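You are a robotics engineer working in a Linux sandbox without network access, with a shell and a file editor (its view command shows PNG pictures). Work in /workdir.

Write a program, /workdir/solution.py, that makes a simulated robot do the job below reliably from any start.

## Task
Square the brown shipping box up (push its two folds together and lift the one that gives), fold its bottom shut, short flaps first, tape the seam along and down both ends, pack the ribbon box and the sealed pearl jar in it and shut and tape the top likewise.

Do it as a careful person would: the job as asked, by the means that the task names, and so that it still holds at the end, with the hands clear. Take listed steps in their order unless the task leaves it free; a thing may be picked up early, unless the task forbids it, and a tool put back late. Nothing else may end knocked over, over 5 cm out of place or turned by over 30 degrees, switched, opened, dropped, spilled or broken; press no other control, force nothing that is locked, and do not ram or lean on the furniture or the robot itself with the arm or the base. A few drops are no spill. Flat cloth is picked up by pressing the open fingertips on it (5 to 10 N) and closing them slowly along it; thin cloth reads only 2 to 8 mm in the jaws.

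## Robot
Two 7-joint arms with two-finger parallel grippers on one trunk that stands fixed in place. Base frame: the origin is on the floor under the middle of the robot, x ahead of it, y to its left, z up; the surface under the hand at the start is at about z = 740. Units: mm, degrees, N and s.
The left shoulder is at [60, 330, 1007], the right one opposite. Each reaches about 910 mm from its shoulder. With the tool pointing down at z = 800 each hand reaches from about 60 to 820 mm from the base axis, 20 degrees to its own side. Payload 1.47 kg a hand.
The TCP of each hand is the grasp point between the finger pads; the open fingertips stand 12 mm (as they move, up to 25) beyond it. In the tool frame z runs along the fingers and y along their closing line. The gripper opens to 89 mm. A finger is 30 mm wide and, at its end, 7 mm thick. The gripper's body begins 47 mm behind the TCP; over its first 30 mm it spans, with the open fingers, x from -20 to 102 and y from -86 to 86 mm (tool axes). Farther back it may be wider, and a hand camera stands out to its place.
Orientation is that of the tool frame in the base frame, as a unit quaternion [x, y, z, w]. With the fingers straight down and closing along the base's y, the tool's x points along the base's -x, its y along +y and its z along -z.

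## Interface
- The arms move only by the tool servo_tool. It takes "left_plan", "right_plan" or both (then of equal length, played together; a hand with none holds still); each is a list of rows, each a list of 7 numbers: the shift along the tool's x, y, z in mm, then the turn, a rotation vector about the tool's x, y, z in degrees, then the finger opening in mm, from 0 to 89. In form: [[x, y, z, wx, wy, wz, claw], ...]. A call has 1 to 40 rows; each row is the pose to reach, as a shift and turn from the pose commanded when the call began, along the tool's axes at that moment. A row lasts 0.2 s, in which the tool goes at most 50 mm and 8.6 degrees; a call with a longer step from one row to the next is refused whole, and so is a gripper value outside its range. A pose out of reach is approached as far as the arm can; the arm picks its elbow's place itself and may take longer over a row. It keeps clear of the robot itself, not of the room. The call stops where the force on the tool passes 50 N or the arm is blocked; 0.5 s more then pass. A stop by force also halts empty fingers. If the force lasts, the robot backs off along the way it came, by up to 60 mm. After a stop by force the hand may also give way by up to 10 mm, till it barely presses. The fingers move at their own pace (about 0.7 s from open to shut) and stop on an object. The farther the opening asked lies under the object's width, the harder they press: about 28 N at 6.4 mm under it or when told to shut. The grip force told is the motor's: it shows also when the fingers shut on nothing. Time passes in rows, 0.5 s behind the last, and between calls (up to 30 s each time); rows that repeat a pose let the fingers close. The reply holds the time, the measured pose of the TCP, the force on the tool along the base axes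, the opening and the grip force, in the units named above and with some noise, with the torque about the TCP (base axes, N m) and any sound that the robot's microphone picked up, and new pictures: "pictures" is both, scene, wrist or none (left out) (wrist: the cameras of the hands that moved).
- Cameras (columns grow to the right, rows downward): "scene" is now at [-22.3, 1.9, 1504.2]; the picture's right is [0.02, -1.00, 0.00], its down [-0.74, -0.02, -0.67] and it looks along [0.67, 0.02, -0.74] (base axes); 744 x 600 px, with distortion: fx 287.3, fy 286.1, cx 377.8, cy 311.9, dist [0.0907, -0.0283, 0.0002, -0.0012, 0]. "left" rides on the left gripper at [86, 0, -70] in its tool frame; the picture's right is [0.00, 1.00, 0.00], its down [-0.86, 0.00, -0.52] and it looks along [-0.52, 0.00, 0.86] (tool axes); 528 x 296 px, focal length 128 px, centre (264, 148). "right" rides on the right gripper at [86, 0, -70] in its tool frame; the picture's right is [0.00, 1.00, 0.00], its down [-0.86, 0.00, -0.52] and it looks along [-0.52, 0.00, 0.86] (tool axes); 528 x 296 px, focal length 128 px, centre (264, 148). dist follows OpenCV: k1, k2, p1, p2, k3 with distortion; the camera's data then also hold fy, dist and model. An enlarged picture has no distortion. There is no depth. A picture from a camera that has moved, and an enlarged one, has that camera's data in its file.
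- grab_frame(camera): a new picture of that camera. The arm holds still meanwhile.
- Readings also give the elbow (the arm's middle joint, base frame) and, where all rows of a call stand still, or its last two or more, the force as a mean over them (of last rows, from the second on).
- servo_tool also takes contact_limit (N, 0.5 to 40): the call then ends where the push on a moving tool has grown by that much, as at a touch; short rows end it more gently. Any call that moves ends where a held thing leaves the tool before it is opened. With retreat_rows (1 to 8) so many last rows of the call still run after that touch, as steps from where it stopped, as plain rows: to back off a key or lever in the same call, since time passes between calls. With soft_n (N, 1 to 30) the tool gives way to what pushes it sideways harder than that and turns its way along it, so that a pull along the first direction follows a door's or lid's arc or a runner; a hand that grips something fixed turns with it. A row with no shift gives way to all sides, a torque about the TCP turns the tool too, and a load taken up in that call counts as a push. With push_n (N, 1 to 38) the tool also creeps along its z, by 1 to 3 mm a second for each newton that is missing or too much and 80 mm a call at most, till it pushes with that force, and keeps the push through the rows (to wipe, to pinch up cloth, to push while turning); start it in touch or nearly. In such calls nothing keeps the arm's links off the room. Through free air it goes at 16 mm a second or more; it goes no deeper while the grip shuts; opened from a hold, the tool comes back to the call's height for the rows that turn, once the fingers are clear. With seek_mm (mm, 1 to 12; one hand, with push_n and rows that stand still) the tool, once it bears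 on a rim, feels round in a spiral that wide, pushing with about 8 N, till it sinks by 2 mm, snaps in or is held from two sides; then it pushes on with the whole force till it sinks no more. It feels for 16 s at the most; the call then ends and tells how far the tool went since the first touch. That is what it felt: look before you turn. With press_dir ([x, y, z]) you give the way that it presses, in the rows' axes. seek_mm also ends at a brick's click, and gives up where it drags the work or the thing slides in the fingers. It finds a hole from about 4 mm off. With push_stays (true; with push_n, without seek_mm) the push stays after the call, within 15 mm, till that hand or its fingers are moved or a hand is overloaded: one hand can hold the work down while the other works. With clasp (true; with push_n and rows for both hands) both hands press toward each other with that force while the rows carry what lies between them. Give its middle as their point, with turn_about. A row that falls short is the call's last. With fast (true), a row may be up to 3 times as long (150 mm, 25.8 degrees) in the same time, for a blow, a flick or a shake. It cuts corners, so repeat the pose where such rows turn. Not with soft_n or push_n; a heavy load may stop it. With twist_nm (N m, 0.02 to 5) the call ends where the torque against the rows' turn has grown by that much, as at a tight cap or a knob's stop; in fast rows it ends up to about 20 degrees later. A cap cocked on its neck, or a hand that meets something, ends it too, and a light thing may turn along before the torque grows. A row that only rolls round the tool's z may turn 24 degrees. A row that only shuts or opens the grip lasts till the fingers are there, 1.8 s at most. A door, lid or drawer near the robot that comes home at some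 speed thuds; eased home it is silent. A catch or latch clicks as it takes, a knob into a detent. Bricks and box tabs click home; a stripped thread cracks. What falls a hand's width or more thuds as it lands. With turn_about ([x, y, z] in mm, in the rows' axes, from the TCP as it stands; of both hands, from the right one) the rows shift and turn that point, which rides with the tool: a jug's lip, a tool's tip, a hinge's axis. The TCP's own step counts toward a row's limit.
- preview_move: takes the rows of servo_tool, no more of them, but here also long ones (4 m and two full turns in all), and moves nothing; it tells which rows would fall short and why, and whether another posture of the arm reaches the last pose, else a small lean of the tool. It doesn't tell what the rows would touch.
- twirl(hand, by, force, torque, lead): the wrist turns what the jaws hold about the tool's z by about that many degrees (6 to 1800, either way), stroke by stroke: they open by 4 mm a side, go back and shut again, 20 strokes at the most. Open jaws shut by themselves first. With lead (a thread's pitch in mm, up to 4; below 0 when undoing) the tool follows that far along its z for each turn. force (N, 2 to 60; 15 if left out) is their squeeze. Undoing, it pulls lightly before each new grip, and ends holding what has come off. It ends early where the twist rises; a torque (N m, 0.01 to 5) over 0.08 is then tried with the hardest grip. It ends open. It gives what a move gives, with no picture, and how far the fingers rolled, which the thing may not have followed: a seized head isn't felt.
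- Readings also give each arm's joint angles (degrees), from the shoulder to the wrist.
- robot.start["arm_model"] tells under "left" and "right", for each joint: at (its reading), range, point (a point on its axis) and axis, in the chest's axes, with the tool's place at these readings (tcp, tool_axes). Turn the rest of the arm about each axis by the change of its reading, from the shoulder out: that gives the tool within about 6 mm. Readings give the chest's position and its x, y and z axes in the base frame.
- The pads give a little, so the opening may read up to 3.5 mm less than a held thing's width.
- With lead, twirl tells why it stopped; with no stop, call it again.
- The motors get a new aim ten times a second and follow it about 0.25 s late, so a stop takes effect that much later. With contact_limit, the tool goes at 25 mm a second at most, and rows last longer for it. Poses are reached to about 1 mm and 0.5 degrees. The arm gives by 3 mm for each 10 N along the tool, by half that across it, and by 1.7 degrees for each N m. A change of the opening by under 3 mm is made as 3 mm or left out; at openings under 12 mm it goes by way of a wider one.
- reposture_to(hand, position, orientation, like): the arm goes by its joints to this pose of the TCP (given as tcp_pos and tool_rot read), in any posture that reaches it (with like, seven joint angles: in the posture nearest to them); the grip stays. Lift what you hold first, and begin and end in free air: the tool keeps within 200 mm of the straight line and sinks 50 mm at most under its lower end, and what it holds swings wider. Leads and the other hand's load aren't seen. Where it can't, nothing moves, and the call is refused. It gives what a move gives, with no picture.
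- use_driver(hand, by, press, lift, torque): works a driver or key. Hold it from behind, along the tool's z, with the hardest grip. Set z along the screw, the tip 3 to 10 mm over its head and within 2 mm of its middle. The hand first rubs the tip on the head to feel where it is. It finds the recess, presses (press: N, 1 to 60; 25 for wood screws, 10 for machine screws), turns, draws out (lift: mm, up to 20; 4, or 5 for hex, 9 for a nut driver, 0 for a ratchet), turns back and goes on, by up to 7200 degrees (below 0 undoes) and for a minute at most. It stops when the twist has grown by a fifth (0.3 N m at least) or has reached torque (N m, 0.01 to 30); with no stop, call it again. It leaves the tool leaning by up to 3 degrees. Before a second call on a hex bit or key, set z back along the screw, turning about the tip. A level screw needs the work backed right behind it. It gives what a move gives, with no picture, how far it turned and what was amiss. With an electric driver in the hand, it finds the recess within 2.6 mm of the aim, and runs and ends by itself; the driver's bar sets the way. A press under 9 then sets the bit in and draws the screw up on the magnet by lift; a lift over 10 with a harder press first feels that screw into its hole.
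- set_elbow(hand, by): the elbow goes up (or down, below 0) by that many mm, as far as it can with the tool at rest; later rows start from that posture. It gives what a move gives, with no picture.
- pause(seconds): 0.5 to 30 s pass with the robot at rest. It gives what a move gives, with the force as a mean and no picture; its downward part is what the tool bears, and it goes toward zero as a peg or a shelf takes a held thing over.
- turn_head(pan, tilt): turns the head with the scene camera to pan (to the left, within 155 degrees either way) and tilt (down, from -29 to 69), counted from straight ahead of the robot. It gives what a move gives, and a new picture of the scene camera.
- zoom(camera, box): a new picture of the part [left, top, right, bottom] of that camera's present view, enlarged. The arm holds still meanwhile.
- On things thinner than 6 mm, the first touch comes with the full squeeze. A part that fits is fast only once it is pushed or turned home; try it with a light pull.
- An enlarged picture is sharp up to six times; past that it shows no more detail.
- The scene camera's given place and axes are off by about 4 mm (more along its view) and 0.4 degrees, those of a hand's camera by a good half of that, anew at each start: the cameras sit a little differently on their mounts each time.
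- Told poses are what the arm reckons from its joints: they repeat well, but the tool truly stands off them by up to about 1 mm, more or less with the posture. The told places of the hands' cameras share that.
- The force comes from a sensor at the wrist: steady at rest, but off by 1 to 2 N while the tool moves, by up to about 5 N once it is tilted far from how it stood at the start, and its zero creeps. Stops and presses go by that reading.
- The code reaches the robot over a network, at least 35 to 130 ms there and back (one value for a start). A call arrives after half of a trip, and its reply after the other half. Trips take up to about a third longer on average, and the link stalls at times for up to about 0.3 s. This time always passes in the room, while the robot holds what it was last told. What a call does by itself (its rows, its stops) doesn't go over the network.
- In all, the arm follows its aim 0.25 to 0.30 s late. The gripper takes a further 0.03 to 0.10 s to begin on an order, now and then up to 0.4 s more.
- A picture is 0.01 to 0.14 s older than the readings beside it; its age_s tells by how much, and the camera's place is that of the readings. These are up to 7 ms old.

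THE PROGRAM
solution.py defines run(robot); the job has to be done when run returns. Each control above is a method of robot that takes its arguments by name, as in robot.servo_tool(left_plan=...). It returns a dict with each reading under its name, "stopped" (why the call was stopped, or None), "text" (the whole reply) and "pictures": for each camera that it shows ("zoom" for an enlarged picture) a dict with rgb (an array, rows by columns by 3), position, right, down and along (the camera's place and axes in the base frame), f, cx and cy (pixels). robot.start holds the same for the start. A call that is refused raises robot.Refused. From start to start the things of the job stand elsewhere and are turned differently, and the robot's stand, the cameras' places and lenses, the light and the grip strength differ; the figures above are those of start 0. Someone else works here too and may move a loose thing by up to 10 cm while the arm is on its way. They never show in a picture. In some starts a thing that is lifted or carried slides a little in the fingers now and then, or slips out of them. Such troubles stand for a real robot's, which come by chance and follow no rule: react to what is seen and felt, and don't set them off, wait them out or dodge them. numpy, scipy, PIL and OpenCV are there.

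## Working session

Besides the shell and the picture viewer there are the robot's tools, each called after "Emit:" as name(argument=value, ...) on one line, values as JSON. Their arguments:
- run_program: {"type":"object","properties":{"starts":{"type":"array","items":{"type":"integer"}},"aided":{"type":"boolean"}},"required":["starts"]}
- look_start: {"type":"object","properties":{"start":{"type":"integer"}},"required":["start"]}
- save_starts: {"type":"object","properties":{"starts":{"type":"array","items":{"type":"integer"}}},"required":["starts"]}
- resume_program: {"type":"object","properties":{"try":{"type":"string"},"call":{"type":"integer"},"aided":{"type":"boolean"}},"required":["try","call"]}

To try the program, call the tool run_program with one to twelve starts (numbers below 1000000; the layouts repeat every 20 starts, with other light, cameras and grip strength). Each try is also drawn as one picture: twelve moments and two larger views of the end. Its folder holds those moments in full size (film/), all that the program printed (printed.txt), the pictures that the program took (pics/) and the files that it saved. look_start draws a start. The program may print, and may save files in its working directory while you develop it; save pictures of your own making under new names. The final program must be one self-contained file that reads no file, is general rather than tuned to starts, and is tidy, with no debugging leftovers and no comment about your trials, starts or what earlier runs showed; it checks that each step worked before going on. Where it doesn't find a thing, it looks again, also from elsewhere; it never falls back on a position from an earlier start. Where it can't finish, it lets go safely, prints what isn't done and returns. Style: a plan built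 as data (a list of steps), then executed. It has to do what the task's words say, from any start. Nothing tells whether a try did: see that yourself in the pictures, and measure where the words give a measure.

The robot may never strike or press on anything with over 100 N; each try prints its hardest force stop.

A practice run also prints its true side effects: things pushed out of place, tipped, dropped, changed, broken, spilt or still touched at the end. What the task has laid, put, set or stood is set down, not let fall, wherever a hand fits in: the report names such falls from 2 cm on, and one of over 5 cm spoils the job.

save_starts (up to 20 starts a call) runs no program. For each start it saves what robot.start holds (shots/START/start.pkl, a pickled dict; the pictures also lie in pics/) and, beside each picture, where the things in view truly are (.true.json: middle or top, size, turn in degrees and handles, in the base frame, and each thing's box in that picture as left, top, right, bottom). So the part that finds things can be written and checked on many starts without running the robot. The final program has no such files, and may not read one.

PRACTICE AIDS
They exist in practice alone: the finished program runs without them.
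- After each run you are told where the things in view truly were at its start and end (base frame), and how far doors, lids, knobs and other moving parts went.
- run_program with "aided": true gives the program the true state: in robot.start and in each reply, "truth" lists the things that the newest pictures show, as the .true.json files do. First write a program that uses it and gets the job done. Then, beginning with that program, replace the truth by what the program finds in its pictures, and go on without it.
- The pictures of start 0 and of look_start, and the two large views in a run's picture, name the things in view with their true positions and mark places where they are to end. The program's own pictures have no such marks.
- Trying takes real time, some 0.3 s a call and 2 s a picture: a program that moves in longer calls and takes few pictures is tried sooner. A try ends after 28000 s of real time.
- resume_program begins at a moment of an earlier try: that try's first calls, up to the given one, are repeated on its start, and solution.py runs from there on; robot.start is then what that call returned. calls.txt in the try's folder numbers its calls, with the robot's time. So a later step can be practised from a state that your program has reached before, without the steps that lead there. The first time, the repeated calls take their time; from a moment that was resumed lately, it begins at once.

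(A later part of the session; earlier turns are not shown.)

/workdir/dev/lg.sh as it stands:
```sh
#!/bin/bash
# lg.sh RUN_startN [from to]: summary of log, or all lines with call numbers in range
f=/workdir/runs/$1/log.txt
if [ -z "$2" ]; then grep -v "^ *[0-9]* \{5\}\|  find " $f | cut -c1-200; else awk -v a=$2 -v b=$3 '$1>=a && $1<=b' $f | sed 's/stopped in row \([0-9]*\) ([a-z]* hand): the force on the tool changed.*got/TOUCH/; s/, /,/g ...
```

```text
start 36: the program ran to its end; ended at 852 s after 480 calls; force stops 0; side effects: none; picture: runs/051_start36/film.png
truly, at the start (base frame, mm): ribbon box middle [496.0, -120.0, 764.0], turned 36.0 degrees; brown shipping box inside top [309.0, 185.0, 813.0], turned -62.0 degrees; sealed pearl jar middle [639.0, -178.0, 771.0], turned -32.0 degrees; brown shipping box left top flap middle [425.0, 280.0, 748.0], turned to 0.0 degrees (shut 90.0, open 0.0); brown shipping box left wall middle [343.0, 237.0, 748.0], turned to 2.0 degrees (shut 90.0, open 0.0); brown shipping box front top flap middle [442.0, 255.0, 742.0], turned to 0.0 degrees (shut 90.0, open 0.0); brown shipping box back bottom flap middle [337.0, 41.0, 751.0], turned to 0.0 degrees (shut 90.0, open 0.0); brown shipping box left bottom flap middle [261.0, 194.0, 748.0], turned to 0.0 degrees (shut 90.0, open 0.0); brown shipping box back wall middle [422.0, 86.0, 751.0], turned to 178.0 degrees (shut 90.0, open 0.0); brown shipping box front bottom flap middle [272.0, 165.0, 742.0], turned to 0.0 degrees (shut 90.0, open 0.0); brown shipping box back top flap middle [508.0, 131.0, 751.0], turned to 0.0 degrees (shut 90.0, open 0.0); yarn peg middle [445.0, -415.0, 789.0], turned 90.0 degrees; yarn peg middle [395.0,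 -415.0, 789.0], turned 90.0 degrees; yarn peg middle [495.0, -415.0, 789.0], turned 90.0 degrees; yarn peg middle [545.0, -415.0, 789.0], turned 90.0 degrees; leaflet middle [693.0, 132.0, 873.0], turned -86.0 degrees
truly, at the end (base frame, mm): brown shipping box middle [368.0, 216.0, 802.0], turned -9.0 degrees; brown shipping box front top flap middle [362.0, 181.0, 863.0], turned to 90.3 degrees (shut 90.0, open 0.0); yarn peg middle [395.0, -415.0, 789.0], turned 90.0 degrees; yarn peg middle [445.0, -415.0, 789.0], turned 90.0 degrees; yarn peg middle [495.0, -415.0, 789.0], turned 90.0 degrees; brown shipping box left top flap middle [295.0, 157.0, 859.0], turned to 90.7 degrees (shut 90.0, open 0.0); swift spindle middle [415.0, -467.0, 790.0], turned 90.0 degrees; brown shipping box right top flap middle [425.0, 132.0, 859.0], turned to 90.7 degrees (shut 90.0, open 0.0); yarn peg middle [545.0, -415.0, 789.0], turned 90.0 degrees; brown shipping box back top flap middle [357.0, 109.0, 863.0], turned to 90.4 degrees (shut 90.0, open 0.0); bearing ring middle [475.0, -467.0, 768.0], turned 90.0 degrees; peg block middle [470.0, -443.0, 752.0], turned -90.0 degrees; bearing ring middle [535.0, -467.0, 768.0], turned 90.0 degrees; brown shipping box left wall middle [259.0, 162.0, 802.0], turned to 87.2 degrees (shut 90.0, open 0.0); red tape gun middle [571.0, 466.0, 769.0], turned -10.0 degrees; brown shipping box right wall middle [460.0, 128.0, 802.0], turned to 87.2 degrees (shut 90.0, open 0.0)
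truly, parts that move: brown shipping box left top flap turns from 90 (shut) to 0 (open) degrees: 0 at the start, 0 to 166.6 on the way, 90.7 at the end; brown shipping box left wall turns from 90 (shut) to 0 (open) degrees: 2 at the start, 2 to 135 on the way, 87.2 at the end; brown shipping box front top flap turns from 90 (shut) to 0 (open) degrees: 0 at the start, -109.1 to 90.4 on the way, 90.3 at the end; brown shipping box back bottom flap turns from 90 (shut) to 0 (open) degrees: 0 at the start, 0 to 90.5 on the way, 90 at the end; brown shipping box left bottom flap turns from 90 (shut) to 0 (open) degrees: 0 at the start, 0 to 168.1 on the way, 89.7 at the end; brown shipping box back wall turns from 90 (shut) to 0 (open) degrees: 178 at the start, 45 to 178 on the way, 92.8 at the end; brown shipping box front bottom flap turns from 90 (shut) to 0 (open) degrees: 0 at the start, 0 to 90.5 on the way, 90 at the end; brown shipping box back top flap turns from 90 (shut) to 0 (open) degrees: 0 at the start, -107.9 to 90.4 on the way, 90.4 at the end
The box is packed and taped.

start 41: the program ran to its end; ended at 764 s after 439 calls; force stops 0; side effects: none; picture: runs/051_start41/film.png
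truly, at the start (base frame, mm): ribbon box middle [604.0, -175.0, 764.0], turned -46.0 degrees; brown shipping box inside top [362.0, 77.0, 813.0], turned -95.0 degrees; sealed pearl jar middle [429.0, -229.0, 771.0], turned 58.0 degrees; brown shipping box left wall middle [419.0, 102.0, 748.0], turned to 2.0 degrees (shut 90.0, open 0.0); brown shipping box left top flap middle [511.0, 93.0, 748.0], turned to 0.0 degrees (shut 90.0, open 0.0); brown shipping box left bottom flap middle [327.0, 110.0, 748.0], turned to 0.0 degrees (shut 90.0, open 0.0); brown shipping box back wall middle [403.0, -68.0, 751.0], turned to 178.0 degrees (shut 90.0, open 0.0); yarn peg middle [395.0, -415.0, 789.0], turned 90.0 degrees; yarn peg middle [445.0, -415.0, 789.0], turned 90.0 degrees; brown shipping box back top flap middle [499.0, -77.0, 751.0], turned to 0.0 degrees (shut 90.0, open 0.0); brown shipping box front top flap middle [512.0, 63.0, 742.0], turned to 0.0 degrees (shut 90.0, open 0.0); leaflet middle [695.0, 146.0, 873.0], turned -94.0 degrees; yarn peg middle [495.0, -415.0, 789.0], turned 90.0 degrees; brown shipping box front bottom flap middle [320.0, 81.0, 742.0], turned to 0.0 degrees (shut 90.0, open 0.0); brown shipping box back bottom flap middle [307.0, -59.0, 751.0], turned to 0.0 degrees (shut 90.0, open 0.0); yarn peg middle [545.0, -415.0, 789.0], turned 90.0 degrees
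truly, at the end (base frame, mm): brown shipping box middle [364.0, 199.0, 802.0], turned -5.0 degrees; ribbon box middle [403.0, 119.0, 771.0], turned -94.0 degrees; sealed pearl jar middle [348.0, 132.0, 777.0], turned 92.0 degrees; brown shipping box front top flap middle [362.0, 175.0, 889.0], turned to 43.7 degrees (shut 90.0, open 0.0); yarn peg middle [395.0, -415.0, 789.0], turned 90.0 degrees; yarn peg middle [445.0, -415.0, 789.0], turned 90.0 degrees; yarn peg middle [495.0, -415.0, 789.0], turned 90.0 degrees; swift spindle middle [415.0, -467.0, 790.0], turned 90.0 degrees; yarn peg middle [545.0, -415.0, 789.0], turned 90.0 degrees; brown shipping box left top flap middle [295.0, 135.0, 858.0], turned to 91.1 degrees (shut 90.0, open 0.0); brown shipping box right top flap middle [427.0, 120.0, 859.0], turned to 89.5 degrees (shut 90.0, open 0.0); red tape gun middle [329.0, 244.0, 769.0], turned 3.0 degrees; bearing ring middle [475.0, -467.0, 768.0], turned 90.0 degrees; brown shipping box back top flap middle [360.0, 75.0, 893.0], turned to 33.6 degrees (shut 90.0, open 0.0); peg block middle [470.0, -442.0, 752.0], turned -90.0 degrees; bearing ring middle [535.0, -467.0, 768.0], turned 90.0 degrees
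truly, parts that move: brown shipping box left wall turns from 90 (shut) to 0 (open) degrees: 2 at the start, 2 to 135 on the way, 87.2 at the end; brown shipping box left top flap turns from 90 (shut) to 0 (open) degrees: 0 at the start, 0 to 167.4 on the way, 91.1 at the end; brown shipping box left bottom flap turns from 90 (shut) to 0 (open) degrees: 0 at the start, 0 to 168.3 on the way, 89.9 at the end; brown shipping box back wall turns from 90 (shut) to 0 (open) degrees: 178 at the start, 45 to 178 on the way, 92.8 at the end; brown shipping box back top flap turns from 90 (shut) to 0 (open) degrees: 0 at the start, -112.1 to 87.1 on the way, 33.6 at the end; brown shipping box front top flap turns from 90 (shut) to 0 (open) degrees: 0 at the start, -106.6 to 90.4 on the way, 43.7 at the end; brown shipping box front bottom flap turns from 90 (shut) to 0 (open) degrees: 0 at the start, 0 to 90.5 on the way, 90.2 at the end; brown shipping box back bottom flap turns from 90 (shut) to 0 (open) degrees: 0 at the start, 0 to 90.5 on the way, 90.2 at the end
tape the top: stopped in row 5 (left hand): the held thing left the tool; the commanded pose is now the measured one
tape the top: the fingers met something at the tape gun
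tape the top: the fingers met something at the tape gun
tape the top: the fingers met something at the tape gun
Not done: tape the top

start 32: the program ran to its end; ended at 897 s after 473 calls; force stops 0; side effects: none; picture: runs/051_start32/film.png
truly, at the start (base frame, mm): ribbon box middle [578.0, -273.0, 764.0], turned 82.0 degrees; brown shipping box inside top [365.0, 108.0, 813.0], turned -103.0 degrees; sealed pearl jar middle [357.0, -218.0, 771.0], turned -153.0 degrees; brown shipping box left wall middle [425.0, 126.0, 748.0], turned to 2.0 degrees (shut 90.0, open 0.0); brown shipping box back top flap middle [482.0, -61.0, 751.0], turned to 0.0 degrees (shut 90.0, open 0.0); red tape gun middle [498.0, 286.0, 769.0], turned 0.0 degrees; brown shipping box left bottom flap middle [335.0, 146.0, 748.0], turned to 0.0 degrees (shut 90.0, open 0.0); brown shipping box back wall middle [388.0, -40.0, 751.0], turned to 178.0 degrees (shut 90.0, open 0.0); brown shipping box left top flap middle [515.0, 105.0, 748.0], turned to 0.0 degrees (shut 90.0, open 0.0); brown shipping box front bottom flap middle [324.0, 117.0, 742.0], turned to 0.0 degrees (shut 90.0, open 0.0); brown shipping box front top flap middle [512.0, 75.0, 742.0], turned to 0.0 degrees (shut 90.0, open 0.0); brown shipping box back bottom flap middle [294.0, -19.0, 751.0], turned to 0.0 degrees (shut 90.0, open 0.0); yarn peg middle [395.0, -565.0, 789.0], turned 90.0 degrees; yarn peg middle [445.0, -565.0, 789.0], turned 90.0 degrees; yarn peg middle [495.0, -565.0, 789.0], turned 90.0 degrees
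truly, at the end (base frame, mm): brown shipping box middle [445.0, 139.0, 802.0], turned -2.0 degrees; brown shipping box front top flap middle [444.0, 103.0, 863.0], turned to 90.3 degrees (shut 90.0, open 0.0); red tape gun middle [502.0, 281.0, 769.0], turned -2.0 degrees; yarn peg middle [395.0, -565.0, 789.0], turned 90.0 degrees; yarn peg middle [445.0, -565.0, 789.0], turned 90.0 degrees; brown shipping box left top flap middle [380.0, 71.0, 859.0], turned to 90.2 degrees (shut 90.0, open 0.0); yarn peg middle [495.0, -565.0, 789.0], turned 90.0 degrees; yarn peg middle [545.0, -565.0, 789.0], turned 90.0 degrees
truly, parts that move: brown shipping box left wall turns from 90 (shut) to 0 (open) degrees: 2 at the start, 2 to 135 on the way, 87.2 at the end; brown shipping box back top flap turns from 90 (shut) to 0 (open) degrees: 0 at the start, -106.4 to 90.4 on the way, 90.3 at the end; brown shipping box left bottom flap turns from 90 (shut) to 0 (open) degrees: 0 at the start, 0 to 167.8 on the way, 89.7 at the end; brown shipping box back wall turns from 90 (shut) to 0 (open) degrees: 178 at the start, 45 to 178 on the way, 92.8 at the end; brown shipping box left top flap turns from 90 (shut) to 0 (open) degrees: 0 at the start, 0 to 164.4 on the way, 90.2 at the end; brown shipping box front bottom flap turns from 90 (shut) to 0 (open) degrees: 0 at the start, 0 to 90.4 on the way, 90 at the end; brown shipping box front top flap turns from 90 (shut) to 0 (open) degrees: 0 at the start, -110.6 to 90.4 on the way, 90.3 at the end; brown shipping box back bottom flap turns from 90 (shut) to 0 (open) degrees: 0 at the start, 0 to 90.4 on the way, 90 at the end
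The box is packed and taped.

start 26: the program ran to its end; ended at 804 s after 442 calls; force stops 0; side effects: none; picture: runs/051_start26/film.png
truly, at the start (base frame, mm): ribbon box middle [508.0, -363.0, 764.0], turned -164.0 degrees; brown shipping box inside top [445.0, -21.0, 813.0], turned -85.0 degrees; sealed pearl jar middle [306.0, -368.0, 771.0], turned 107.0 degrees; yarn peg middle [495.0, -565.0, 789.0], turned 90.0 degrees; yarn peg middle [445.0, -565.0, 789.0], turned 90.0 degrees; yarn peg middle [545.0, -565.0, 789.0], turned 90.0 degrees; yarn peg middle [395.0, -565.0, 789.0], turned 90.0 degrees; swift spindle middle [415.0, -617.0, 790.0], turned 90.0 degrees; peg block middle [470.0, -593.0, 752.0], turned -90.0 degrees; bearing ring middle [475.0, -617.0, 768.0], turned 90.0 degrees; brown shipping box left wall middle [497.0, 14.0, 748.0], turned to 2.0 degrees (shut 90.0, open 0.0); brown shipping box left bottom flap middle [405.0, 5.0, 748.0], turned to 0.0 degrees (shut 90.0, open 0.0); bearing ring middle [535.0, -617.0, 768.0], turned 90.0 degrees; brown shipping box front bottom flap middle [403.0, -25.0, 742.0], turned to 0.0 degrees (shut 90.0, open 0.0); brown shipping box left top flap middle [589.0, 22.0, 748.0], turned to 0.0 degrees (shut 90.0, open 0.0); brown shipping box front top flap middle [595.0, -8.0, 742.0], turned to 0.0 degrees (shut 90.0, open 0.0)
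truly, at the end (base frame, mm): brown shipping box middle [443.0, 134.0, 802.0], turned -1.0 degrees; brown shipping box front top flap middle [442.0, 98.0, 863.0], turned to 90.3 degrees (shut 90.0, open 0.0); yarn peg middle [395.0, -565.0, 789.0], turned 90.0 degrees; red tape gun middle [541.0, 328.0, 769.0], turned -17.0 degrees; yarn peg middle [445.0, -565.0, 789.0], turned 90.0 degrees; yarn peg middle [495.0, -565.0, 789.0], turned 90.0 degrees; brown shipping box left top flap middle [378.0, 65.0, 859.0], turned to 90.2 degrees (shut 90.0, open 0.0); yarn peg middle [545.0, -565.0, 789.0], turned 90.0 degrees; brown shipping box back top flap middle [446.0, 26.0, 863.0], turned to 90.4 degrees (shut 90.0, open 0.0)
truly, parts that move: brown shipping box left wall turns from 90 (shut) to 0 (open) degrees: 2 at the start, 2 to 135 on the way, 87.2 at the end; brown shipping box left bottom flap turns from 90 (shut) to 0 (open) degrees: 0 at the start, 0 to 169.2 on the way, 89.7 at the end; brown shipping box front bottom flap turns from 90 (shut) to 0 (open) degrees: 0 at the start, 0 to 90.4 on the way, 90 at the end; brown shipping box left top flap turns from 90 (shut) to 0 (open) degrees: 0 at the start, 0 to 163 on the way, 90.2 at the end; brown shipping box front top flap turns from 90 (shut) to 0 (open) degrees: 0 at the start, -107.4 to 90.4 on the way, 90.3 at the end; brown shipping box back wall turns from 90 (shut) to 0 (open) degrees: 178 at the start, 45 to 178 on the way, 92.8 at the end; brown shipping box back bottom flap turns from 90 (shut) to 0 (open) degrees: 0 at the start, 0 to 90.4 on the way, 90 at the end; brown shipping box back top flap turns from 90 (shut) to 0 (open) degrees: 0 at the start, -108.6 to 90.4 on the way, 90.4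 at the end
The box is packed and taped.

start 39: the program ran to its end; ended at 814 s after 444 calls; force stops 0; side effects: none; picture: runs/051_start39/film.png
truly, at the start (base frame, mm): ribbon box middle [569.0, -134.0, 764.0], turned 55.0 degrees; brown shipping box inside top [454.0, 225.0, 813.0], turned -106.0 degrees; sealed pearl jar middle [389.0, -103.0, 771.0], turned -136.0 degrees; brown shipping box back top flap middle [562.0, 50.0, 751.0], turned to 0.0 degrees (shut 90.0, open 0.0); brown shipping box back wall middle [469.0, 76.0, 751.0], turned to 178.0 degrees (shut 90.0, open 0.0); brown shipping box left bottom flap middle [426.0, 264.0, 748.0], turned to 0.0 degrees (shut 90.0, open 0.0); brown shipping box front bottom flap middle [414.0, 237.0, 742.0], turned to 0.0 degrees (shut 90.0, open 0.0); brown shipping box left wall middle [515.0, 240.0, 748.0], turned to 2.0 degrees (shut 90.0, open 0.0); brown shipping box back bottom flap middle [376.0, 102.0, 751.0], turned to 0.0 degrees (shut 90.0, open 0.0); brown shipping box front top flap middle [600.0, 185.0, 742.0], turned to 0.0 degrees (shut 90.0, open 0.0); leaflet middle [828.0, 129.0, 873.0], turned -93.0 degrees; yarn peg middle [545.0, -415.0, 789.0], turned 90.0 degrees; yarn peg middle [595.0, -415.0, 789.0], turned 90.0 degrees; yarn peg middle [495.0, -415.0, 789.0], turned 90.0 degrees; brown shipping box left top flap middle [604.0, 215.0, 748.0], turned to 0.0 degrees (shut 90.0, open 0.0); red tape gun middle [536.0, 442.0, 769.0], turned -1.0 degrees
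truly, at the end (base frame, mm): brown shipping box middle [446.0, 219.0, 802.0], turned -3.0 degrees; brown shipping box front top flap middle [444.0, 184.0, 863.0], turned to 90.3 degrees (shut 90.0, open 0.0); yarn peg middle [445.0, -415.0, 789.0], turned 90.0 degrees; brown shipping box left top flap middle [379.0, 153.0, 858.0], turned to 91.1 degrees (shut 90.0, open 0.0); yarn peg middle [495.0, -415.0, 789.0], turned 90.0 degrees; swift spindle middle [465.0, -467.0, 790.0], turned 90.0 degrees; yarn peg middle [545.0, -415.0, 789.0], turned 90.0 degrees; brown shipping box right top flap middle [511.0, 142.0, 859.0], turned to 90.3 degrees (shut 90.0, open 0.0); brown shipping box back top flap middle [446.0, 111.0, 863.0], turned to 90.3 degrees (shut 90.0, open 0.0); red tape gun middle [537.0, 434.0, 769.0], turned -4.0 degrees; yarn peg middle [595.0, -415.0, 789.0], turned 90.0 degrees; brown shipping box left wall middle [343.0, 153.0, 802.0], turned to 87.2 degrees (shut 90.0, open 0.0); bearing ring middle [525.0, -467.0, 768.0], turned 90.0 degrees; peg block middle [520.0, -442.0, 752.0], turned -90.0 degrees; bearing ring middle [585.0, -467.0, 768.0], turned 90.0 degrees; brown shipping box right wall middle [547.0, 142.0, 802.0], turned to 87.2 degrees (shut 90.0, open 0.0)
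truly, parts that move: brown shipping box back top flap turns from 90 (shut) to 0 (open) degrees: 0 at the start, -107.5 to 90.4 on the way, 90.3 at the end; brown shipping box back wall turns from 90 (shut) to 0 (open) degrees: 178 at the start, 45 to 178 on the way, 92.8 at the end; brown shipping box left bottom flap turns from 90 (shut) to 0 (open) degrees: 0 at the start, 0 to 168.4 on the way, 89.7 at the end; brown shipping box front bottom flap turns from 90 (shut) to 0 (open) degrees: 0 at the start, -1.5 to 90.5 on the way, 90 at the end; brown shipping box left wall turns from 90 (shut) to 0 (open) degrees: 2 at the start, 2 to 135 on the way, 87.2 at the end; brown shipping box back bottom flap turns from 90 (shut) to 0 (open) degrees: 0 at the start, -1.5 to 90.6 on the way, 90 at the end; brown shipping box front top flap turns from 90 (shut) to 0 (open) degrees: 0 at the start, -113.2 to 90.4 on the way, 90.3 at the end; brown shipping box left top flap turns from 90 (shut) to 0 (open) degrees: 0 at the start, 0 to 167.1 on the way, 91.1 at the end
The box is packed and taped.

start 20: the program ran to its end; ended at 788 s after 442 calls; force stops 0; side effects: none; picture: runs/051_start20/film.png
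truly, at the start (base frame, mm): ribbon box middle [693.0, -241.0, 764.0], turned -74.0 degrees; brown shipping box inside top [450.0, 205.0, 813.0], turned -107.0 degrees; sealed pearl jar middle [437.0, -292.0, 771.0], turned 25.0 degrees; upper foot middle [500.0, -615.0, 753.0], turned -2.0 degrees; swift spindle middle [465.0, -517.0, 790.0], turned 90.0 degrees; brown shipping box left bottom flap middle [423.0, 245.0, 748.0], turned to 0.0 degrees (shut 90.0, open 0.0); brown shipping box front bottom flap middle [410.0, 218.0, 742.0], turned to 0.0 degrees (shut 90.0, open 0.0); brown shipping box left wall middle [511.0, 218.0, 748.0], turned to 2.0 degrees (shut 90.0, open 0.0); bearing ring middle [525.0, -517.0, 768.0], turned 90.0 degrees; yarn peg middle [445.0, -465.0, 789.0], turned 90.0 degrees; yarn peg middle [495.0, -465.0, 789.0], turned 90.0 degrees; brown shipping box back bottom flap middle [368.0, 84.0, 751.0], turned to 0.0 degrees (shut 90.0, open 0.0); yarn peg middle [545.0, -465.0, 789.0], turned 90.0 degrees; brown shipping box back wall middle [460.0, 56.0, 751.0], turned to 178.0 degrees (shut 90.0, open 0.0); bearing ring middle [585.0, -517.0, 768.0], turned 90.0 degrees; lower foot middle [500.0, -805.0, 753.0], turned -90.0 degrees
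truly, at the end (base frame, mm): brown shipping box middle [443.0, 139.0, 802.0], turned -1.0 degrees; yarn peg middle [445.0, -465.0, 789.0], turned 90.0 degrees; yarn peg middle [495.0, -465.0, 789.0], turned 90.0 degrees; yarn peg middle [545.0, -465.0, 789.0], turned 90.0 degrees; red tape gun middle [523.0, 442.0, 769.0], turned 1.0 degrees; brown shipping box front top flap middle [442.0, 103.0, 863.0], turned to 90.3 degrees (shut 90.0, open 0.0); swift spindle middle [465.0, -517.0, 790.0], turned 90.0 degrees; yarn peg middle [595.0, -465.0, 789.0], turned 90.0 degrees; brown shipping box left top flap middle [378.0, 70.0, 859.0], turned to 90.2 degrees (shut 90.0, open 0.0); bearing ring middle [525.0, -517.0, 768.0], turned 90.0 degrees; peg block middle [520.0, -492.0, 752.0], turned -90.0 degrees; brown shipping box right top flap middle [511.0, 64.0, 859.0], turned to 90.8 degrees (shut 90.0, open 0.0)
truly, parts that move: brown shipping box left bottom flap turns from 90 (shut) to 0 (open) degrees: 0 at the start, 0 to 168.9 on the way, 89.7 at the end; brown shipping box front bottom flap turns from 90 (shut) to 0 (open) degrees: 0 at the start, 0 to 90.5 on the way, 90 at the end; brown shipping box left wall turns from 90 (shut) to 0 (open) degrees: 2 at the start, 2 to 135 on the way, 87.2 at the end; brown shipping box back bottom flap turns from 90 (shut) to 0 (open) degrees: 0 at the start, 0 to 90.5 on the way, 90 at the end; brown shipping box back wall turns from 90 (shut) to 0 (open) degrees: 178 at the start, 45 to 178 on the way, 92.8 at the end; brown shipping box left top flap turns from 90 (shut) to 0 (open) degrees: 0 at the start, 0 to 164.6 on the way, 90.2 at the end; brown shipping box front top flap turns from 90 (shut) to 0 (open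) degrees: 0 at the start, -110.2 to 90.4 on the way, 90.3 at the end; brown shipping box right wall turns from 90 (shut) to 0 (open) degrees: 2 at the start, 2 to 135 on the way, 87.2 at the end
The box is packed and taped.

start 24: the program ran to its end; ended at 823 s after 464 calls; force stops 0; side effects: none; picture: runs/051_start24/film.png
truly, at the start (base frame, mm): ribbon box middle [634.0, -91.0, 764.0], turned 3.0 degrees; brown shipping box inside top [475.0, 205.0, 813.0], turned -90.0 degrees; sealed pearl jar middle [418.0, -177.0, 771.0], turned -137.0 degrees; brown shipping box back wall middle [530.0, 65.0, 751.0], turned to 178.0 degrees (shut 90.0, open 0.0); brown shipping box back bottom flap middle [434.0, 65.0, 751.0], turned to 0.0 degrees (shut 90.0, open 0.0); brown shipping box back top flap middle [626.0, 65.0, 751.0], turned to 0.0 degrees (shut 90.0, open 0.0); brown shipping box left bottom flap middle [437.0, 235.0, 748.0], turned to 0.0 degrees (shut 90.0, open 0.0); brown shipping box front bottom flap middle [434.0, 205.0, 742.0], turned to 0.0 degrees (shut 90.0, open 0.0); brown shipping box left wall middle [530.0, 235.0, 748.0], turned to 2.0 degrees (shut 90.0, open 0.0); red tape gun middle [544.0, 452.0, 769.0], turned -10.0 degrees; brown shipping box left top flap middle [622.0, 235.0, 748.0], turned to 0.0 degrees (shut 90.0, open 0.0); brown shipping box front top flap middle [626.0, 205.0, 742.0], turned to 0.0 degrees (shut 90.0, open 0.0); yarn peg middle [495.0, -415.0, 789.0], turned 90.0 degrees; yarn peg middle [545.0, -415.0, 789.0], turned 90.0 degrees; yarn peg middle [595.0, -415.0, 789.0], turned 90.0 degrees; yarn peg middle [645.0, -415.0, 789.0], turned 90.0 degrees
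truly, at the end (base frame, mm): brown shipping box middle [442.0, 163.0, 802.0], turned -2.0 degrees; yarn peg middle [495.0, -415.0, 789.0], turned 90.0 degrees; yarn peg middle [545.0, -415.0, 789.0], turned 90.0 degrees; brown shipping box front top flap middle [441.0, 127.0, 863.0], turned to 90.3 degrees (shut 90.0, open 0.0); swift spindle middle [515.0, -467.0, 790.0], turned 90.0 degrees; brown shipping box left top flap middle [377.0, 95.0, 859.0], turned to 90.3 degrees (shut 90.0, open 0.0); yarn peg middle [595.0, -415.0, 789.0], turned 90.0 degrees; red tape gun middle [546.0, 444.0, 769.0], turned -11.0 degrees; bearing ring middle [575.0, -467.0, 768.0], turned 90.0 degrees; brown shipping box right top flap middle [509.0, 88.0, 859.0], turned to 90.8 degrees (shut 90.0, open 0.0); yarn peg middle [645.0, -415.0, 789.0], turned 90.0 degrees; peg block middle [570.0, -442.0, 752.0], turned -90.0 degrees; brown shipping box back top flap middle [445.0, 55.0, 863.0], turned to 90.4 degrees (shut 90.0, open 0.0)
truly, parts that move: brown shipping box back wall turns from 90 (shut) to 0 (open) degrees: 178 at the start, 45 to 178 on the way, 92.8 at the end; brown shipping box back bottom flap turns from 90 (shut) to 0 (open) degrees: 0 at the start, 0 to 90.7 on the way, 90 at the end; brown shipping box back top flap turns from 90 (shut) to 0 (open) degrees: 0 at the start, -111.2 to 90.4 on the way, 90.4 at the end; brown shipping box left bottom flap turns from 90 (shut) to 0 (open) degrees: 0 at the start, 0 to 168.6 on the way, 89.7 at the end; brown shipping box front bottom flap turns from 90 (shut) to 0 (open) degrees: 0 at the start, 0 to 90.6 on the way, 90 at the end; brown shipping box left wall turns from 90 (shut) to 0 (open) degrees: 2 at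 the start, 2 to 135 on the way, 87.2 at the end; brown shipping box left top flap turns from 90 (shut) to 0 (open) degrees: 0 at the start, 0 to 163.9 on the way, 90.3 at the end; brown shipping box front top flap turns from 90 (shut) to 0 (open) degrees: 0 at the start, -105.6 to 90.4 on the way, 90.3 at the end
pack the pearl jar: stopped in row 5 (right hand): the held thing left the tool; the commanded pose is now the measured one
The box is packed and taped.

start 27: the program ran to its end; ended at 374 s after 224 calls; force stops 0; side effects: tape gun is still touched; picture: runs/051_start27/film.png
truly, at the start (base frame, mm): brown shipping box middle [378.0, 149.0, 742.0], turned -12.0 degrees; ribbon box middle [707.0, -98.0, 764.0], turned 5.0 degrees; brown shipping box inside top [366.0, 95.0, 813.0], turned -12.0 degrees; sealed pearl jar middle [415.0, -107.0, 771.0], turned 12.0 degrees; brown shipping box back top flap middle [535.0, 214.0, 751.0], turned to 0.0 degrees (shut 90.0, open 0.0); brown shipping box front top flap middle [398.0, 243.0, 742.0], turned to 0.0 degrees (shut 90.0, open 0.0); brown shipping box left top flap middle [368.0, 245.0, 748.0], turned to 0.0 degrees (shut 90.0, open 0.0); brown shipping box back wall middle [515.0, 120.0, 751.0], turned to 178.0 degrees (shut 90.0, open 0.0); brown shipping box left wall middle [348.0, 155.0, 748.0], turned to 2.0 degrees (shut 90.0, open 0.0); red tape gun middle [486.0, 460.0, 769.0], turned -16.0 degrees; upper foot middle [450.0, -565.0, 753.0], turned -2.0 degrees; lower foot middle [450.0, -755.0, 753.0], turned -90.0 degrees; swift spindle middle [415.0, -467.0, 790.0], turned 90.0 degrees; bearing ring middle [475.0, -467.0, 768.0], turned 90.0 degrees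; bearing ring middle [535.0, -467.0, 768.0], turned 90.0 degrees; yarn peg middle [495.0, -415.0, 789.0], turned 90.0 degrees
truly, at the end (base frame, mm): brown shipping box middle [448.0, 192.0, 871.0], turned 179.0 degrees; ribbon box middle [707.0, -98.0, 764.0], turned 5.0 degrees; brown shipping box inside top [446.0, 120.0, 926.0], turned 179.0 degrees; sealed pearl jar middle [415.0, -107.0, 771.0], turned 12.0 degrees; red tape gun middle [479.0, 345.0, 1058.0], turned 28.0 degrees; brown shipping box front bottom flap middle [447.0, 157.0, 932.0], turned to 90.5 degrees (shut 90.0, open 0.0); brown shipping box left bottom flap middle [509.0, 121.0, 925.0], turned to 95.8 degrees (shut 90.0, open 0.0); brown shipping box right bottom flap middle [377.0, 120.0, 924.0], turned to 96.2 degrees (shut 90.0, open 0.0); brown shipping box back bottom flap middle [439.0, 84.0, 932.0], turned to 90.5 degrees (shut 90.0, open 0.0); brown shipping box left wall middle [545.0, 118.0, 871.0], turned to 87.2 degrees (shut 90.0, open 0.0); brown shipping box back wall middle [438.0, 49.0, 871.0], turned to 92.8 degrees (shut 90.0, open 0.0); brown shipping box right wall middle [341.0, 122.0, 871.0], turned to 87.2 degrees (shut 90.0, open 0.0); brown shipping box front top flap middle [448.0, 192.0, 775.0], turned to 0.6 degrees (shut 90.0, open 0.0); yarn peg middle [395.0, -415.0, 789.0], turned 90.0 degrees; yarn peg middle [445.0, -415.0, 789.0], turned 90.0 degrees; yarn peg middle [495.0, -415.0, 789.0], turned 90.0 degrees
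truly, parts that move: brown shipping box back top flap turns from 90 (shut) to 0 (open) degrees: 0 at the start, -2.7 to 0.6 on the way, 0.1 at the end; brown shipping box front top flap turns from 90 (shut) to 0 (open) degrees: 0 at the start, -0.2 to 3.3 on the way, 0.6 at the end; brown shipping box left top flap turns from 90 (shut) to 0 (open) degrees: 0 at the start, 0 to 0.4 on the way, 0.4 at the end; brown shipping box back wall turns from 90 (shut) to 0 (open) degrees: 178 at the start, 45 to 178 on the way, 92.8 at the end; brown shipping box left wall turns from 90 (shut) to 0 (open) degrees: 2 at the start, 2 to 135 on the way, 87.2 at the end; brown shipping box back bottom flap turns from 90 (shut) to 0 (open) degrees: 0 at the start, 0 to 90.6 on the way, 90.5 at the end; brown shipping box left bottom flap turns from 90 (shut) to 0 (open) degrees: 0 at the start, 0 to 167.4 on the way, 95.8 at the end; brown shipping box right bottom flap turns from 90 (shut) to 0 (open) degrees: -0 at the start, -0.1 to 166.2 on the way, 96.2 at the end
tape the bottom: the right hand fell short of its place
tape the bottom: reposture_to was refused: it found no way there; nothing moved
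tape the bottom: reposture_to was refused: it found no way there; nothing moved
tape the bottom: reposture_to was refused: it found no way there; nothing moved
Not done: tape the bottom; lay the box on its end; stand it upright; open its top wide; pack the ribbon box; pack the pearl jar; fold the top's short flaps; fold the top's long flaps; tape the top

start 29: the program ran to its end; ended at 901 s after 501 calls; force stops 0; side effects: none; picture: runs/051_start29/film.png
truly, at the start (base frame, mm): ribbon box middle [594.0, -193.0, 764.0], turned -73.0 degrees; brown shipping box inside top [436.0, 177.0, 813.0], turned -119.0 degrees; sealed pearl jar middle [391.0, -135.0, 771.0], turned -81.0 degrees; brown shipping box left bottom flap middle [417.0, 222.0, 748.0], turned to 0.0 degrees (shut 90.0, open 0.0); brown shipping box left wall middle [498.0, 177.0, 748.0], turned to 2.0 degrees (shut 90.0, open 0.0); brown shipping box front bottom flap middle [399.0, 198.0, 742.0], turned to 0.0 degrees (shut 90.0, open 0.0); red tape gun middle [544.0, 378.0, 769.0], turned -4.0 degrees; brown shipping box left top flap middle [579.0, 133.0, 748.0], turned to 0.0 degrees (shut 90.0, open 0.0); brown shipping box front top flap middle [568.0, 104.0, 742.0], turned to 0.0 degrees (shut 90.0, open 0.0); yarn peg middle [595.0, -465.0, 789.0], turned 90.0 degrees; yarn peg middle [545.0, -465.0, 789.0], turned 90.0 degrees; brown shipping box back bottom flap middle [332.0, 75.0, 751.0], turned to 0.0 degrees (shut 90.0, open 0.0); brown shipping box back wall middle [416.0, 29.0, 751.0], turned to 178.0 degrees (shut 90.0, open 0.0); yarn peg middle [495.0, -465.0, 789.0], turned 90.0 degrees; brown shipping box right top flap middle [482.0,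 -43.0, 744.0], turned to -0.0 degrees (shut 90.0, open 0.0); yarn peg middle [445.0, -465.0, 789.0], turned 90.0 degrees
truly, at the end (base frame, mm): brown shipping box middle [443.0, 177.0, 802.0], turned -2.0 degrees; yarn peg middle [445.0, -465.0, 789.0], turned 90.0 degrees; brown shipping box front top flap middle [442.0, 141.0, 863.0], turned to 90.3 degrees (shut 90.0, open 0.0); yarn peg middle [495.0, -465.0, 789.0], turned 90.0 degrees; brown shipping box left top flap middle [378.0, 109.0, 859.0], turned to 90.2 degrees (shut 90.0, open 0.0); yarn peg middle [545.0, -465.0, 789.0], turned 90.0 degrees; red tape gun middle [520.0, 366.0, 769.0], turned -9.0 degrees; swift spindle middle [465.0, -517.0, 790.0], turned 90.0 degrees; yarn peg middle [595.0, -465.0, 789.0], turned 90.0 degrees; brown shipping box right top flap middle [510.0, 102.0, 859.0], turned to 90.6 degrees (shut 90.0, open 0.0); brown shipping box back top flap middle [446.0, 69.0, 863.0], turned to 90.3 degrees (shut 90.0, open 0.0); bearing ring middle [525.0, -517.0, 768.0], turned 90.0 degrees; peg block middle [520.0, -492.0, 752.0], turned -90.0 degrees; brown shipping box left wall middle [342.0, 108.0, 802.0], turned to 87.2 degrees (shut 90.0, open 0.0)
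truly, parts that move: brown shipping box left bottom flap turns from 90 (shut) to 0 (open) degrees: 0 at the start, 0 to 166.6 on the way, 89.7 at the end; brown shipping box left wall turns from 90 (shut) to 0 (open) degrees: 2 at the start, 2 to 135 on the way, 87.2 at the end; brown shipping box front bottom flap turns from 90 (shut) to 0 (open) degrees: 0 at the start, 0 to 90.4 on the way, 90 at the end; brown shipping box left top flap turns from 90 (shut) to 0 (open) degrees: 0 at the start, 0 to 163.8 on the way, 90.2 at the end; brown shipping box front top flap turns from 90 (shut) to 0 (open) degrees: 0 at the start, -109.6 to 90.4 on the way, 90.3 at the end; brown shipping box back bottom flap turns from 90 (shut) to 0 (open) degrees: 0 at the start, 0 to 90.4 on the way, 90 at the end; brown shipping box back wall turns from 90 (shut) to 0 (open) degrees: 178 at the start, 45 to 178 on the way, 92.8 at the end; brown shipping box right top flap turns from 90 (shut) to 0 (open) degrees: -0 at the start, -0 to 90.7 on the way, 90.6 at the end
tape the bottom: stopped in row 7 (left hand): the held thing left the tool; the commanded pose is now the measured one
The box is packed and taped.
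```

```bash
cd /workdir; for s in 55 38 41 27; do echo "--- $s"; dev/lg.sh 051_start$s | grep -E "FAILED|layout" | head -5 | cut -c1-230; done; for r in runs/051_*; do echo $r $(grep -c set_elbow $r/log.txt) $(grep -o "E=[0-9]*" $r/log.txt | sort | tail -1); done
```

```text
--- 55
  15   layout 190.0 605.0 () (([340.0, 0.0], 0), (-40, 60))
  27   layout 190.0 605.0 () (([340.0, 0.0], 0), (-40, 60))
  39   layout 190.0 605.0 () ('stay', (-40, 60))
 403 !! FAILED the left hand fell short of its place [('tape', 1233), ('bring', 754), ('go', 174)]
 444 !! FAILED the left hand fell short of its place [('tape', 1233), ('bring', 754), ('go', 174)]
--- 38
  16   layout 190.0 630.0 () (([445.0, 120.0], 5), (0, 100))
  28   layout 190.0 630.0 () ('stay', (40, 100))
 283 !! FAILED the right hand fell short of its place [('pack', 1213), ('pick_up', 1190), ('reach', 1040), ('go', 174)]
 295 !! FAILED the right hand fell short of its place [('pack', 1214), ('go', 174)]
 317 !! FAILED the right hand fell short of its place [('pack', 1214), ('go', 174)]
--- 41
  15   layout 230.0 585.0 () (([355.0, 120.0], -5), (0, 60))
  27   layout 230.0 580.0 () ('stay', (0, 100))
 389 !! FAILED stopped in row 5 (left hand): the held thing left the tool; the commanded pose is now the measured one [('tape', 1233), ('bring', 746), ('go', 167)]
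 400 !! FAILED the fingers met something at the tape gun [('tape', 1223), ('reach', 1046)]
 410 !! FAILED the fingers met something at the tape gun [('tape', 1223), ('reach', 1046)]
--- 27
  16   layout 230.0 695.0 () (([445.0, 135.0], 15), (0, 120))
  29   layout 230.0 695.0 () (([445.0, 135.0], 15), (0, 120))
  41   layout 230.0 695.0 () ('stay', (0, 120))
 196 !! FAILED the right hand fell short of its place [('tape', 1234), ('tape_seam', 863), ('release_seam', 792), ('go', 174)]
 207 !! FAILED reposture_to was refused: it found no way there; nothing moved [('tape', 1222), ('bring_to_site', 1156), ('look_at_box', 1071), ('park', 199), ('reposture', 203), ('call', 1306), ('call
runs/051_start20 2 E=485
runs/051_start24 2 E=530
runs/051_start26 0 E=419
runs/051_start27 3 E=489
runs/051_start29 1 E=453
runs/051_start32 0 E=403
runs/051_start36 2 E=469
runs/051_start37 2 E=473
runs/051_start38 2 E=464
runs/051_start39 1 E=522
runs/051_start41 1 E=439
runs/051_start55 1 E=456
```

```bash
cd /workdir && dev/lg.sh 051_start55 392 405 | cut -c1-150; echo; dev/lg.sh 051_start38 275 297 | cut -c1-150; echo; dev/lg.sh 051_start27 188 207 | cut -c1-170; grep -h "E=5" runs/051_start24/log.txt runs/051_start39/log.txt | cut -c1-170
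```

```text
 392 bring:746 l[263,239,999] F[-0.1,0.4,-4.3] w22.0 
 393 bring:746 l[241,221,1008] F[-0.2,0.1,-4.0] w22.0 
 394 bring:748 l[321,214,981] F[-0.4,-0.2,-4.2] w22.0 
 395 bring:748 l[386,209,959] F[0.1,0.3,-4.2] w22.0 
 396 bring:748 l[386,209,960] F[-0.2,0.2,-4.2] w22.0 
 397 bring:748 l[304,217,988] F[-0.3,0.0,-4.3] w22.0 
 398 bring:748 l[239,222,1009] F[-0.3,0.1,-4.0] w22.0 
 399 bring:748 l[240,222,1009] F[-0.3,0.0,-4.3] w22.0 
 400 grab_frame left ['check_grip:716','wrist:475'] 
 400 slip [-0.3,0.4,-0.0,-0.4] seen [-1.8,2.4,-0.6] grip 27.6 22.0
 401 zoom scene ['box_view:1053','zoom:468'] 
 402 bring:754 l[232,129,1002] F[-0.2,0.7,-4.3] w22.0 J4=175 
 403 bring:754 l[231,101,1000] F[-0.2,0.0,-4.1] w22.0 J4=176 
 403 !! FAILED the left hand fell short of its place [('tape',1233),('bring',754),('go',174)]
 404 grab_frame left ['check_grip:716','wrist:475'] 
 404 slip [-0.3,0.5,-0.3,-0.3] seen [-1.8,2.4,-0.6] grip 28.1 22.0
 405 put_back:764 l[230,119,1092] F[-0.2,0.3,-4.3] w22.0 

 275 zoom scene ['box_view:1053','zoom:468'] 
 275 box 64.0 (109419,[409.3,104.4],(-0.2),(-1.8),[0.0,3.0,-60.0,-56.0]) true [411.5,105.0,859.0] 0.0 ftf=-58
 275 == 9 pack the ribbon box t=517
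 276 zoom scene ['box_view:1053','zoom:468'] 
 276 box 64.0 (109666,[409.1,104.5],(-0.2),(-1.8),[3.0,3.0,-58.0,-56.0]) true [411.5,105.0,859.0] 0.0 ftf=-58
 277 zoom scene ['wide:472','zoom:468'] 
 277 find ribbon box ([379.4,-176.7],-87) ('err',[0.4,0.3],(1.2))
 278 reach:1040 r[380,-190,953] F[0.1,-0.4,-0.2] w70.1 
 279 grab_frame right ['close_look:1031','wrist:475'] 
 279 find ribbon box ([377.5,-177.6],-87) ('err',[-1.5,-0.6],(0.5))
 280 reach:1040 r[380,-189,859] F[0.0,-0.3,-0.1] w70.1 
 281 grab_frame right ['close_look:1031','wrist:475'] 
 281 find ribbon box ([435.5,-137.1],90) ('err',[-9.5,-5.1],(1.1))
 282 reach:1048 r[381,-190,954] F[0.0,-0.3,-0.2] w70.1 
 283 reach:1040 r[433,-128,953] F[0.1,0.0,-0.1] w70.1 
 283 !! FAILED the right hand fell short of its place [('pack',1213),('pick_up',1190),('reach',1040),('go',174)]
 284 park:194 l[379,400,1130] F[-0.2,0.3,0.2] w0.0 r[433,-128,1050] F[0.0,-0.5,-0.2] w70.1 
 285 park:196 l[379,400,1130] F[-0.2,0.3,0.0] w0.0 r[431,-136,1053] F[-0.1,-0.2,0.0] w70.1 
 286 reposture_to ['park:199','reposture:203'] 
 286 == 9 pack the ribbon box t=540
 287 zoom scene ['box_view:1053','zoom:468'] 
 287 box 64.0 (109657,[409.2,104.5],(-0.2),(-1.8),[0.0,3.0,-60.0,-56.0]) true [411.5,105.0,859.0] 0.0 ftf=-58
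 288 zoom scene ['wide:472','zoom:468'] 
 288 find ribbon box ([453.1,-126.4],87) ('err',[1.1,0.6],(-1.6))
 289 reach:1040 r[454,-113,954] F[0.0,-0.2,0.2] w70.1 
 290 grab_frame right ['close_look:1031','wrist:475'] 
 290 find ribbon box ([455.9,-127.2],-91) ('err',[3.9,-0.2],(-0.2))
 291 reach:1040 r[454,-114,859] F[0.1,-0.1,-0.1] w70.1 
 292 grab_frame right ['close_look:1031','wrist:475'] 
 292 find ribbon box ([455.5,-127.1],89) ('err',[3.5,-0.1],(-0.2))
 293 reach:1045 r[453,-113,794] F[0.0,-0.2,-0.2] w70.1 
 294 grip:186 r[453,-113,794] F[-0.5,-0.4,1.1] w47.2 
 295 pack:1214 r[445,-9,1013] F[0.1,-0.1,-0.9] w47.2 
 295 !! FAILED the right hand fell short of its place [('pack',1214),('go',174)]
 296 deliver:1202 r[453,-114,1024] F[-0.2,-0.1,-0.7] w47.2 
 297 set_down:669 r[454,-114,854] F[0.0,-0.3,-1.0] w47.2 

 188 tape_seam:854 l[680,118,1037] F[3.7,-0.2,-2.1] w22.2 r[385,123,952] F[-3.9,-1.4,18.2] w67.5 heard: rip,rip
 189 tape_seam:854 l[680,118,1016] F[3.6,-0.5,-1.9] w22.2 r[385,123,952] F[-3.8,-1.3,18.4] w67.5 
 190 tape_seam:857 l[669,118,1027] F[1.2,-0.2,-2.6] w22.2 r[385,123,952] F[-3.5,-1.2,18.2] w67.5 
 191 tape_seam:857 l[658,118,1035] F[2.2,-0.4,-2.6] w22.2 r[385,123,952] F[-3.5,-1.4,18.2] w67.5 heard: snap
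 192 tape_seam:860 l[674,118,1041] F[-2.1,0.0,-2.7] w22.2 r[385,123,952] F[-3.6,-1.4,18.2] w67.5 
 193 tape_seam:862 l[648,119,1116] F[-2.2,0.5,-3.0] w22.2 r[385,123,952] F[-3.3,-1.3,18.0] w67.5 
 194 tape_seam:862 l[629,119,1167] F[-1.7,0.1,-2.9] w22.2 r[385,123,952] F[-3.6,-1.4,18.2] w67.5 
 195 release_seam:791 r[384,120,963] F[-0.6,0.1,-0.2] w79.6 
 196 release_seam:792 r[383,-51,984] F[-0.1,-0.2,-0.6] w79.6 
 196 !! FAILED the right hand fell short of its place [('tape',1234),('tape_seam',863),('release_seam',792),('go',174)]
 197 grab_frame left ['check_grip:716','wrist:475'] 
 197 slip [4.6,0.2,6.3,0.6] seen [-0.3,3.9,-3.7] grip 27.6 21.8
 198 put_back:764 l[630,209,1167] F[-1.7,-0.6,-3.0] w22.2 
 199 put_back:764 l[570,284,1123] F[-2.0,-0.5,-2.2] w21.8 E=402 
 200 put_back:764 l[562,292,1118] F[-2.2,-0.1,-2.1] w21.8 E=413 
 201 put_back:764 l[530,305,1107] F[-2.1,-0.4,-2.3] w21.8 E=426 
 202 put_back:764 l[480,313,1098] F[-2.0,0.0,-2.5] w21.8 E=463 
 203 set_elbow ['put_down:1230','put_back:764'] ('E=456',[-17.7,67.2,-109.8,-3.4,173.0,167.3,70.2],None)
 204 park:194 l[480,313,1099] F[-2.1,-0.1,-2.5] w21.8 r[383,-50,1049] F[-0.1,0.1,-0.6] w79.6 E=456 
 205 park:196 l[479,316,1100] F[-1.9,-0.4,-2.4] w21.8 r[382,-78,1058] F[-0.3,0.0,-0.7] w79.6 E=455 
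 205 == 5 tape the bottom t=364
 206 park:194 l[479,315,1100] F[-1.9,-0.2,-2.4] w21.8 r[382,-78,1058] F[0.0,0.2,-0.5] w79.6 E=455 
 207 park:196 l[479,318,1101] F[-1.5,0.1,-2.2] w21.8 r[382,-103,1065] F[-0.6,-0.1,-0.8] w79.6 E=454 
 207 !! FAILED reposture_to was refused: it found no way there; nothing moved [('tape',1222),('bring_to_site',1156),('look_at_box',1071),('park',199),('reposture',203),('
   1     get_ready:1096 l[380, 264, 1090] F[0.0, 0.4, -0.2] w88.9 r[506, -68, 1090] F[0.0, 0.1, 0.0] w88.9  E=530  
   1     get_ready:1096 l[385, 257, 1090] F[-0.1, 0.1, -0.4] w89.0 r[565, -89, 1090] F[-0.1, -0.2, -0.1] w89.0  E=522  
```

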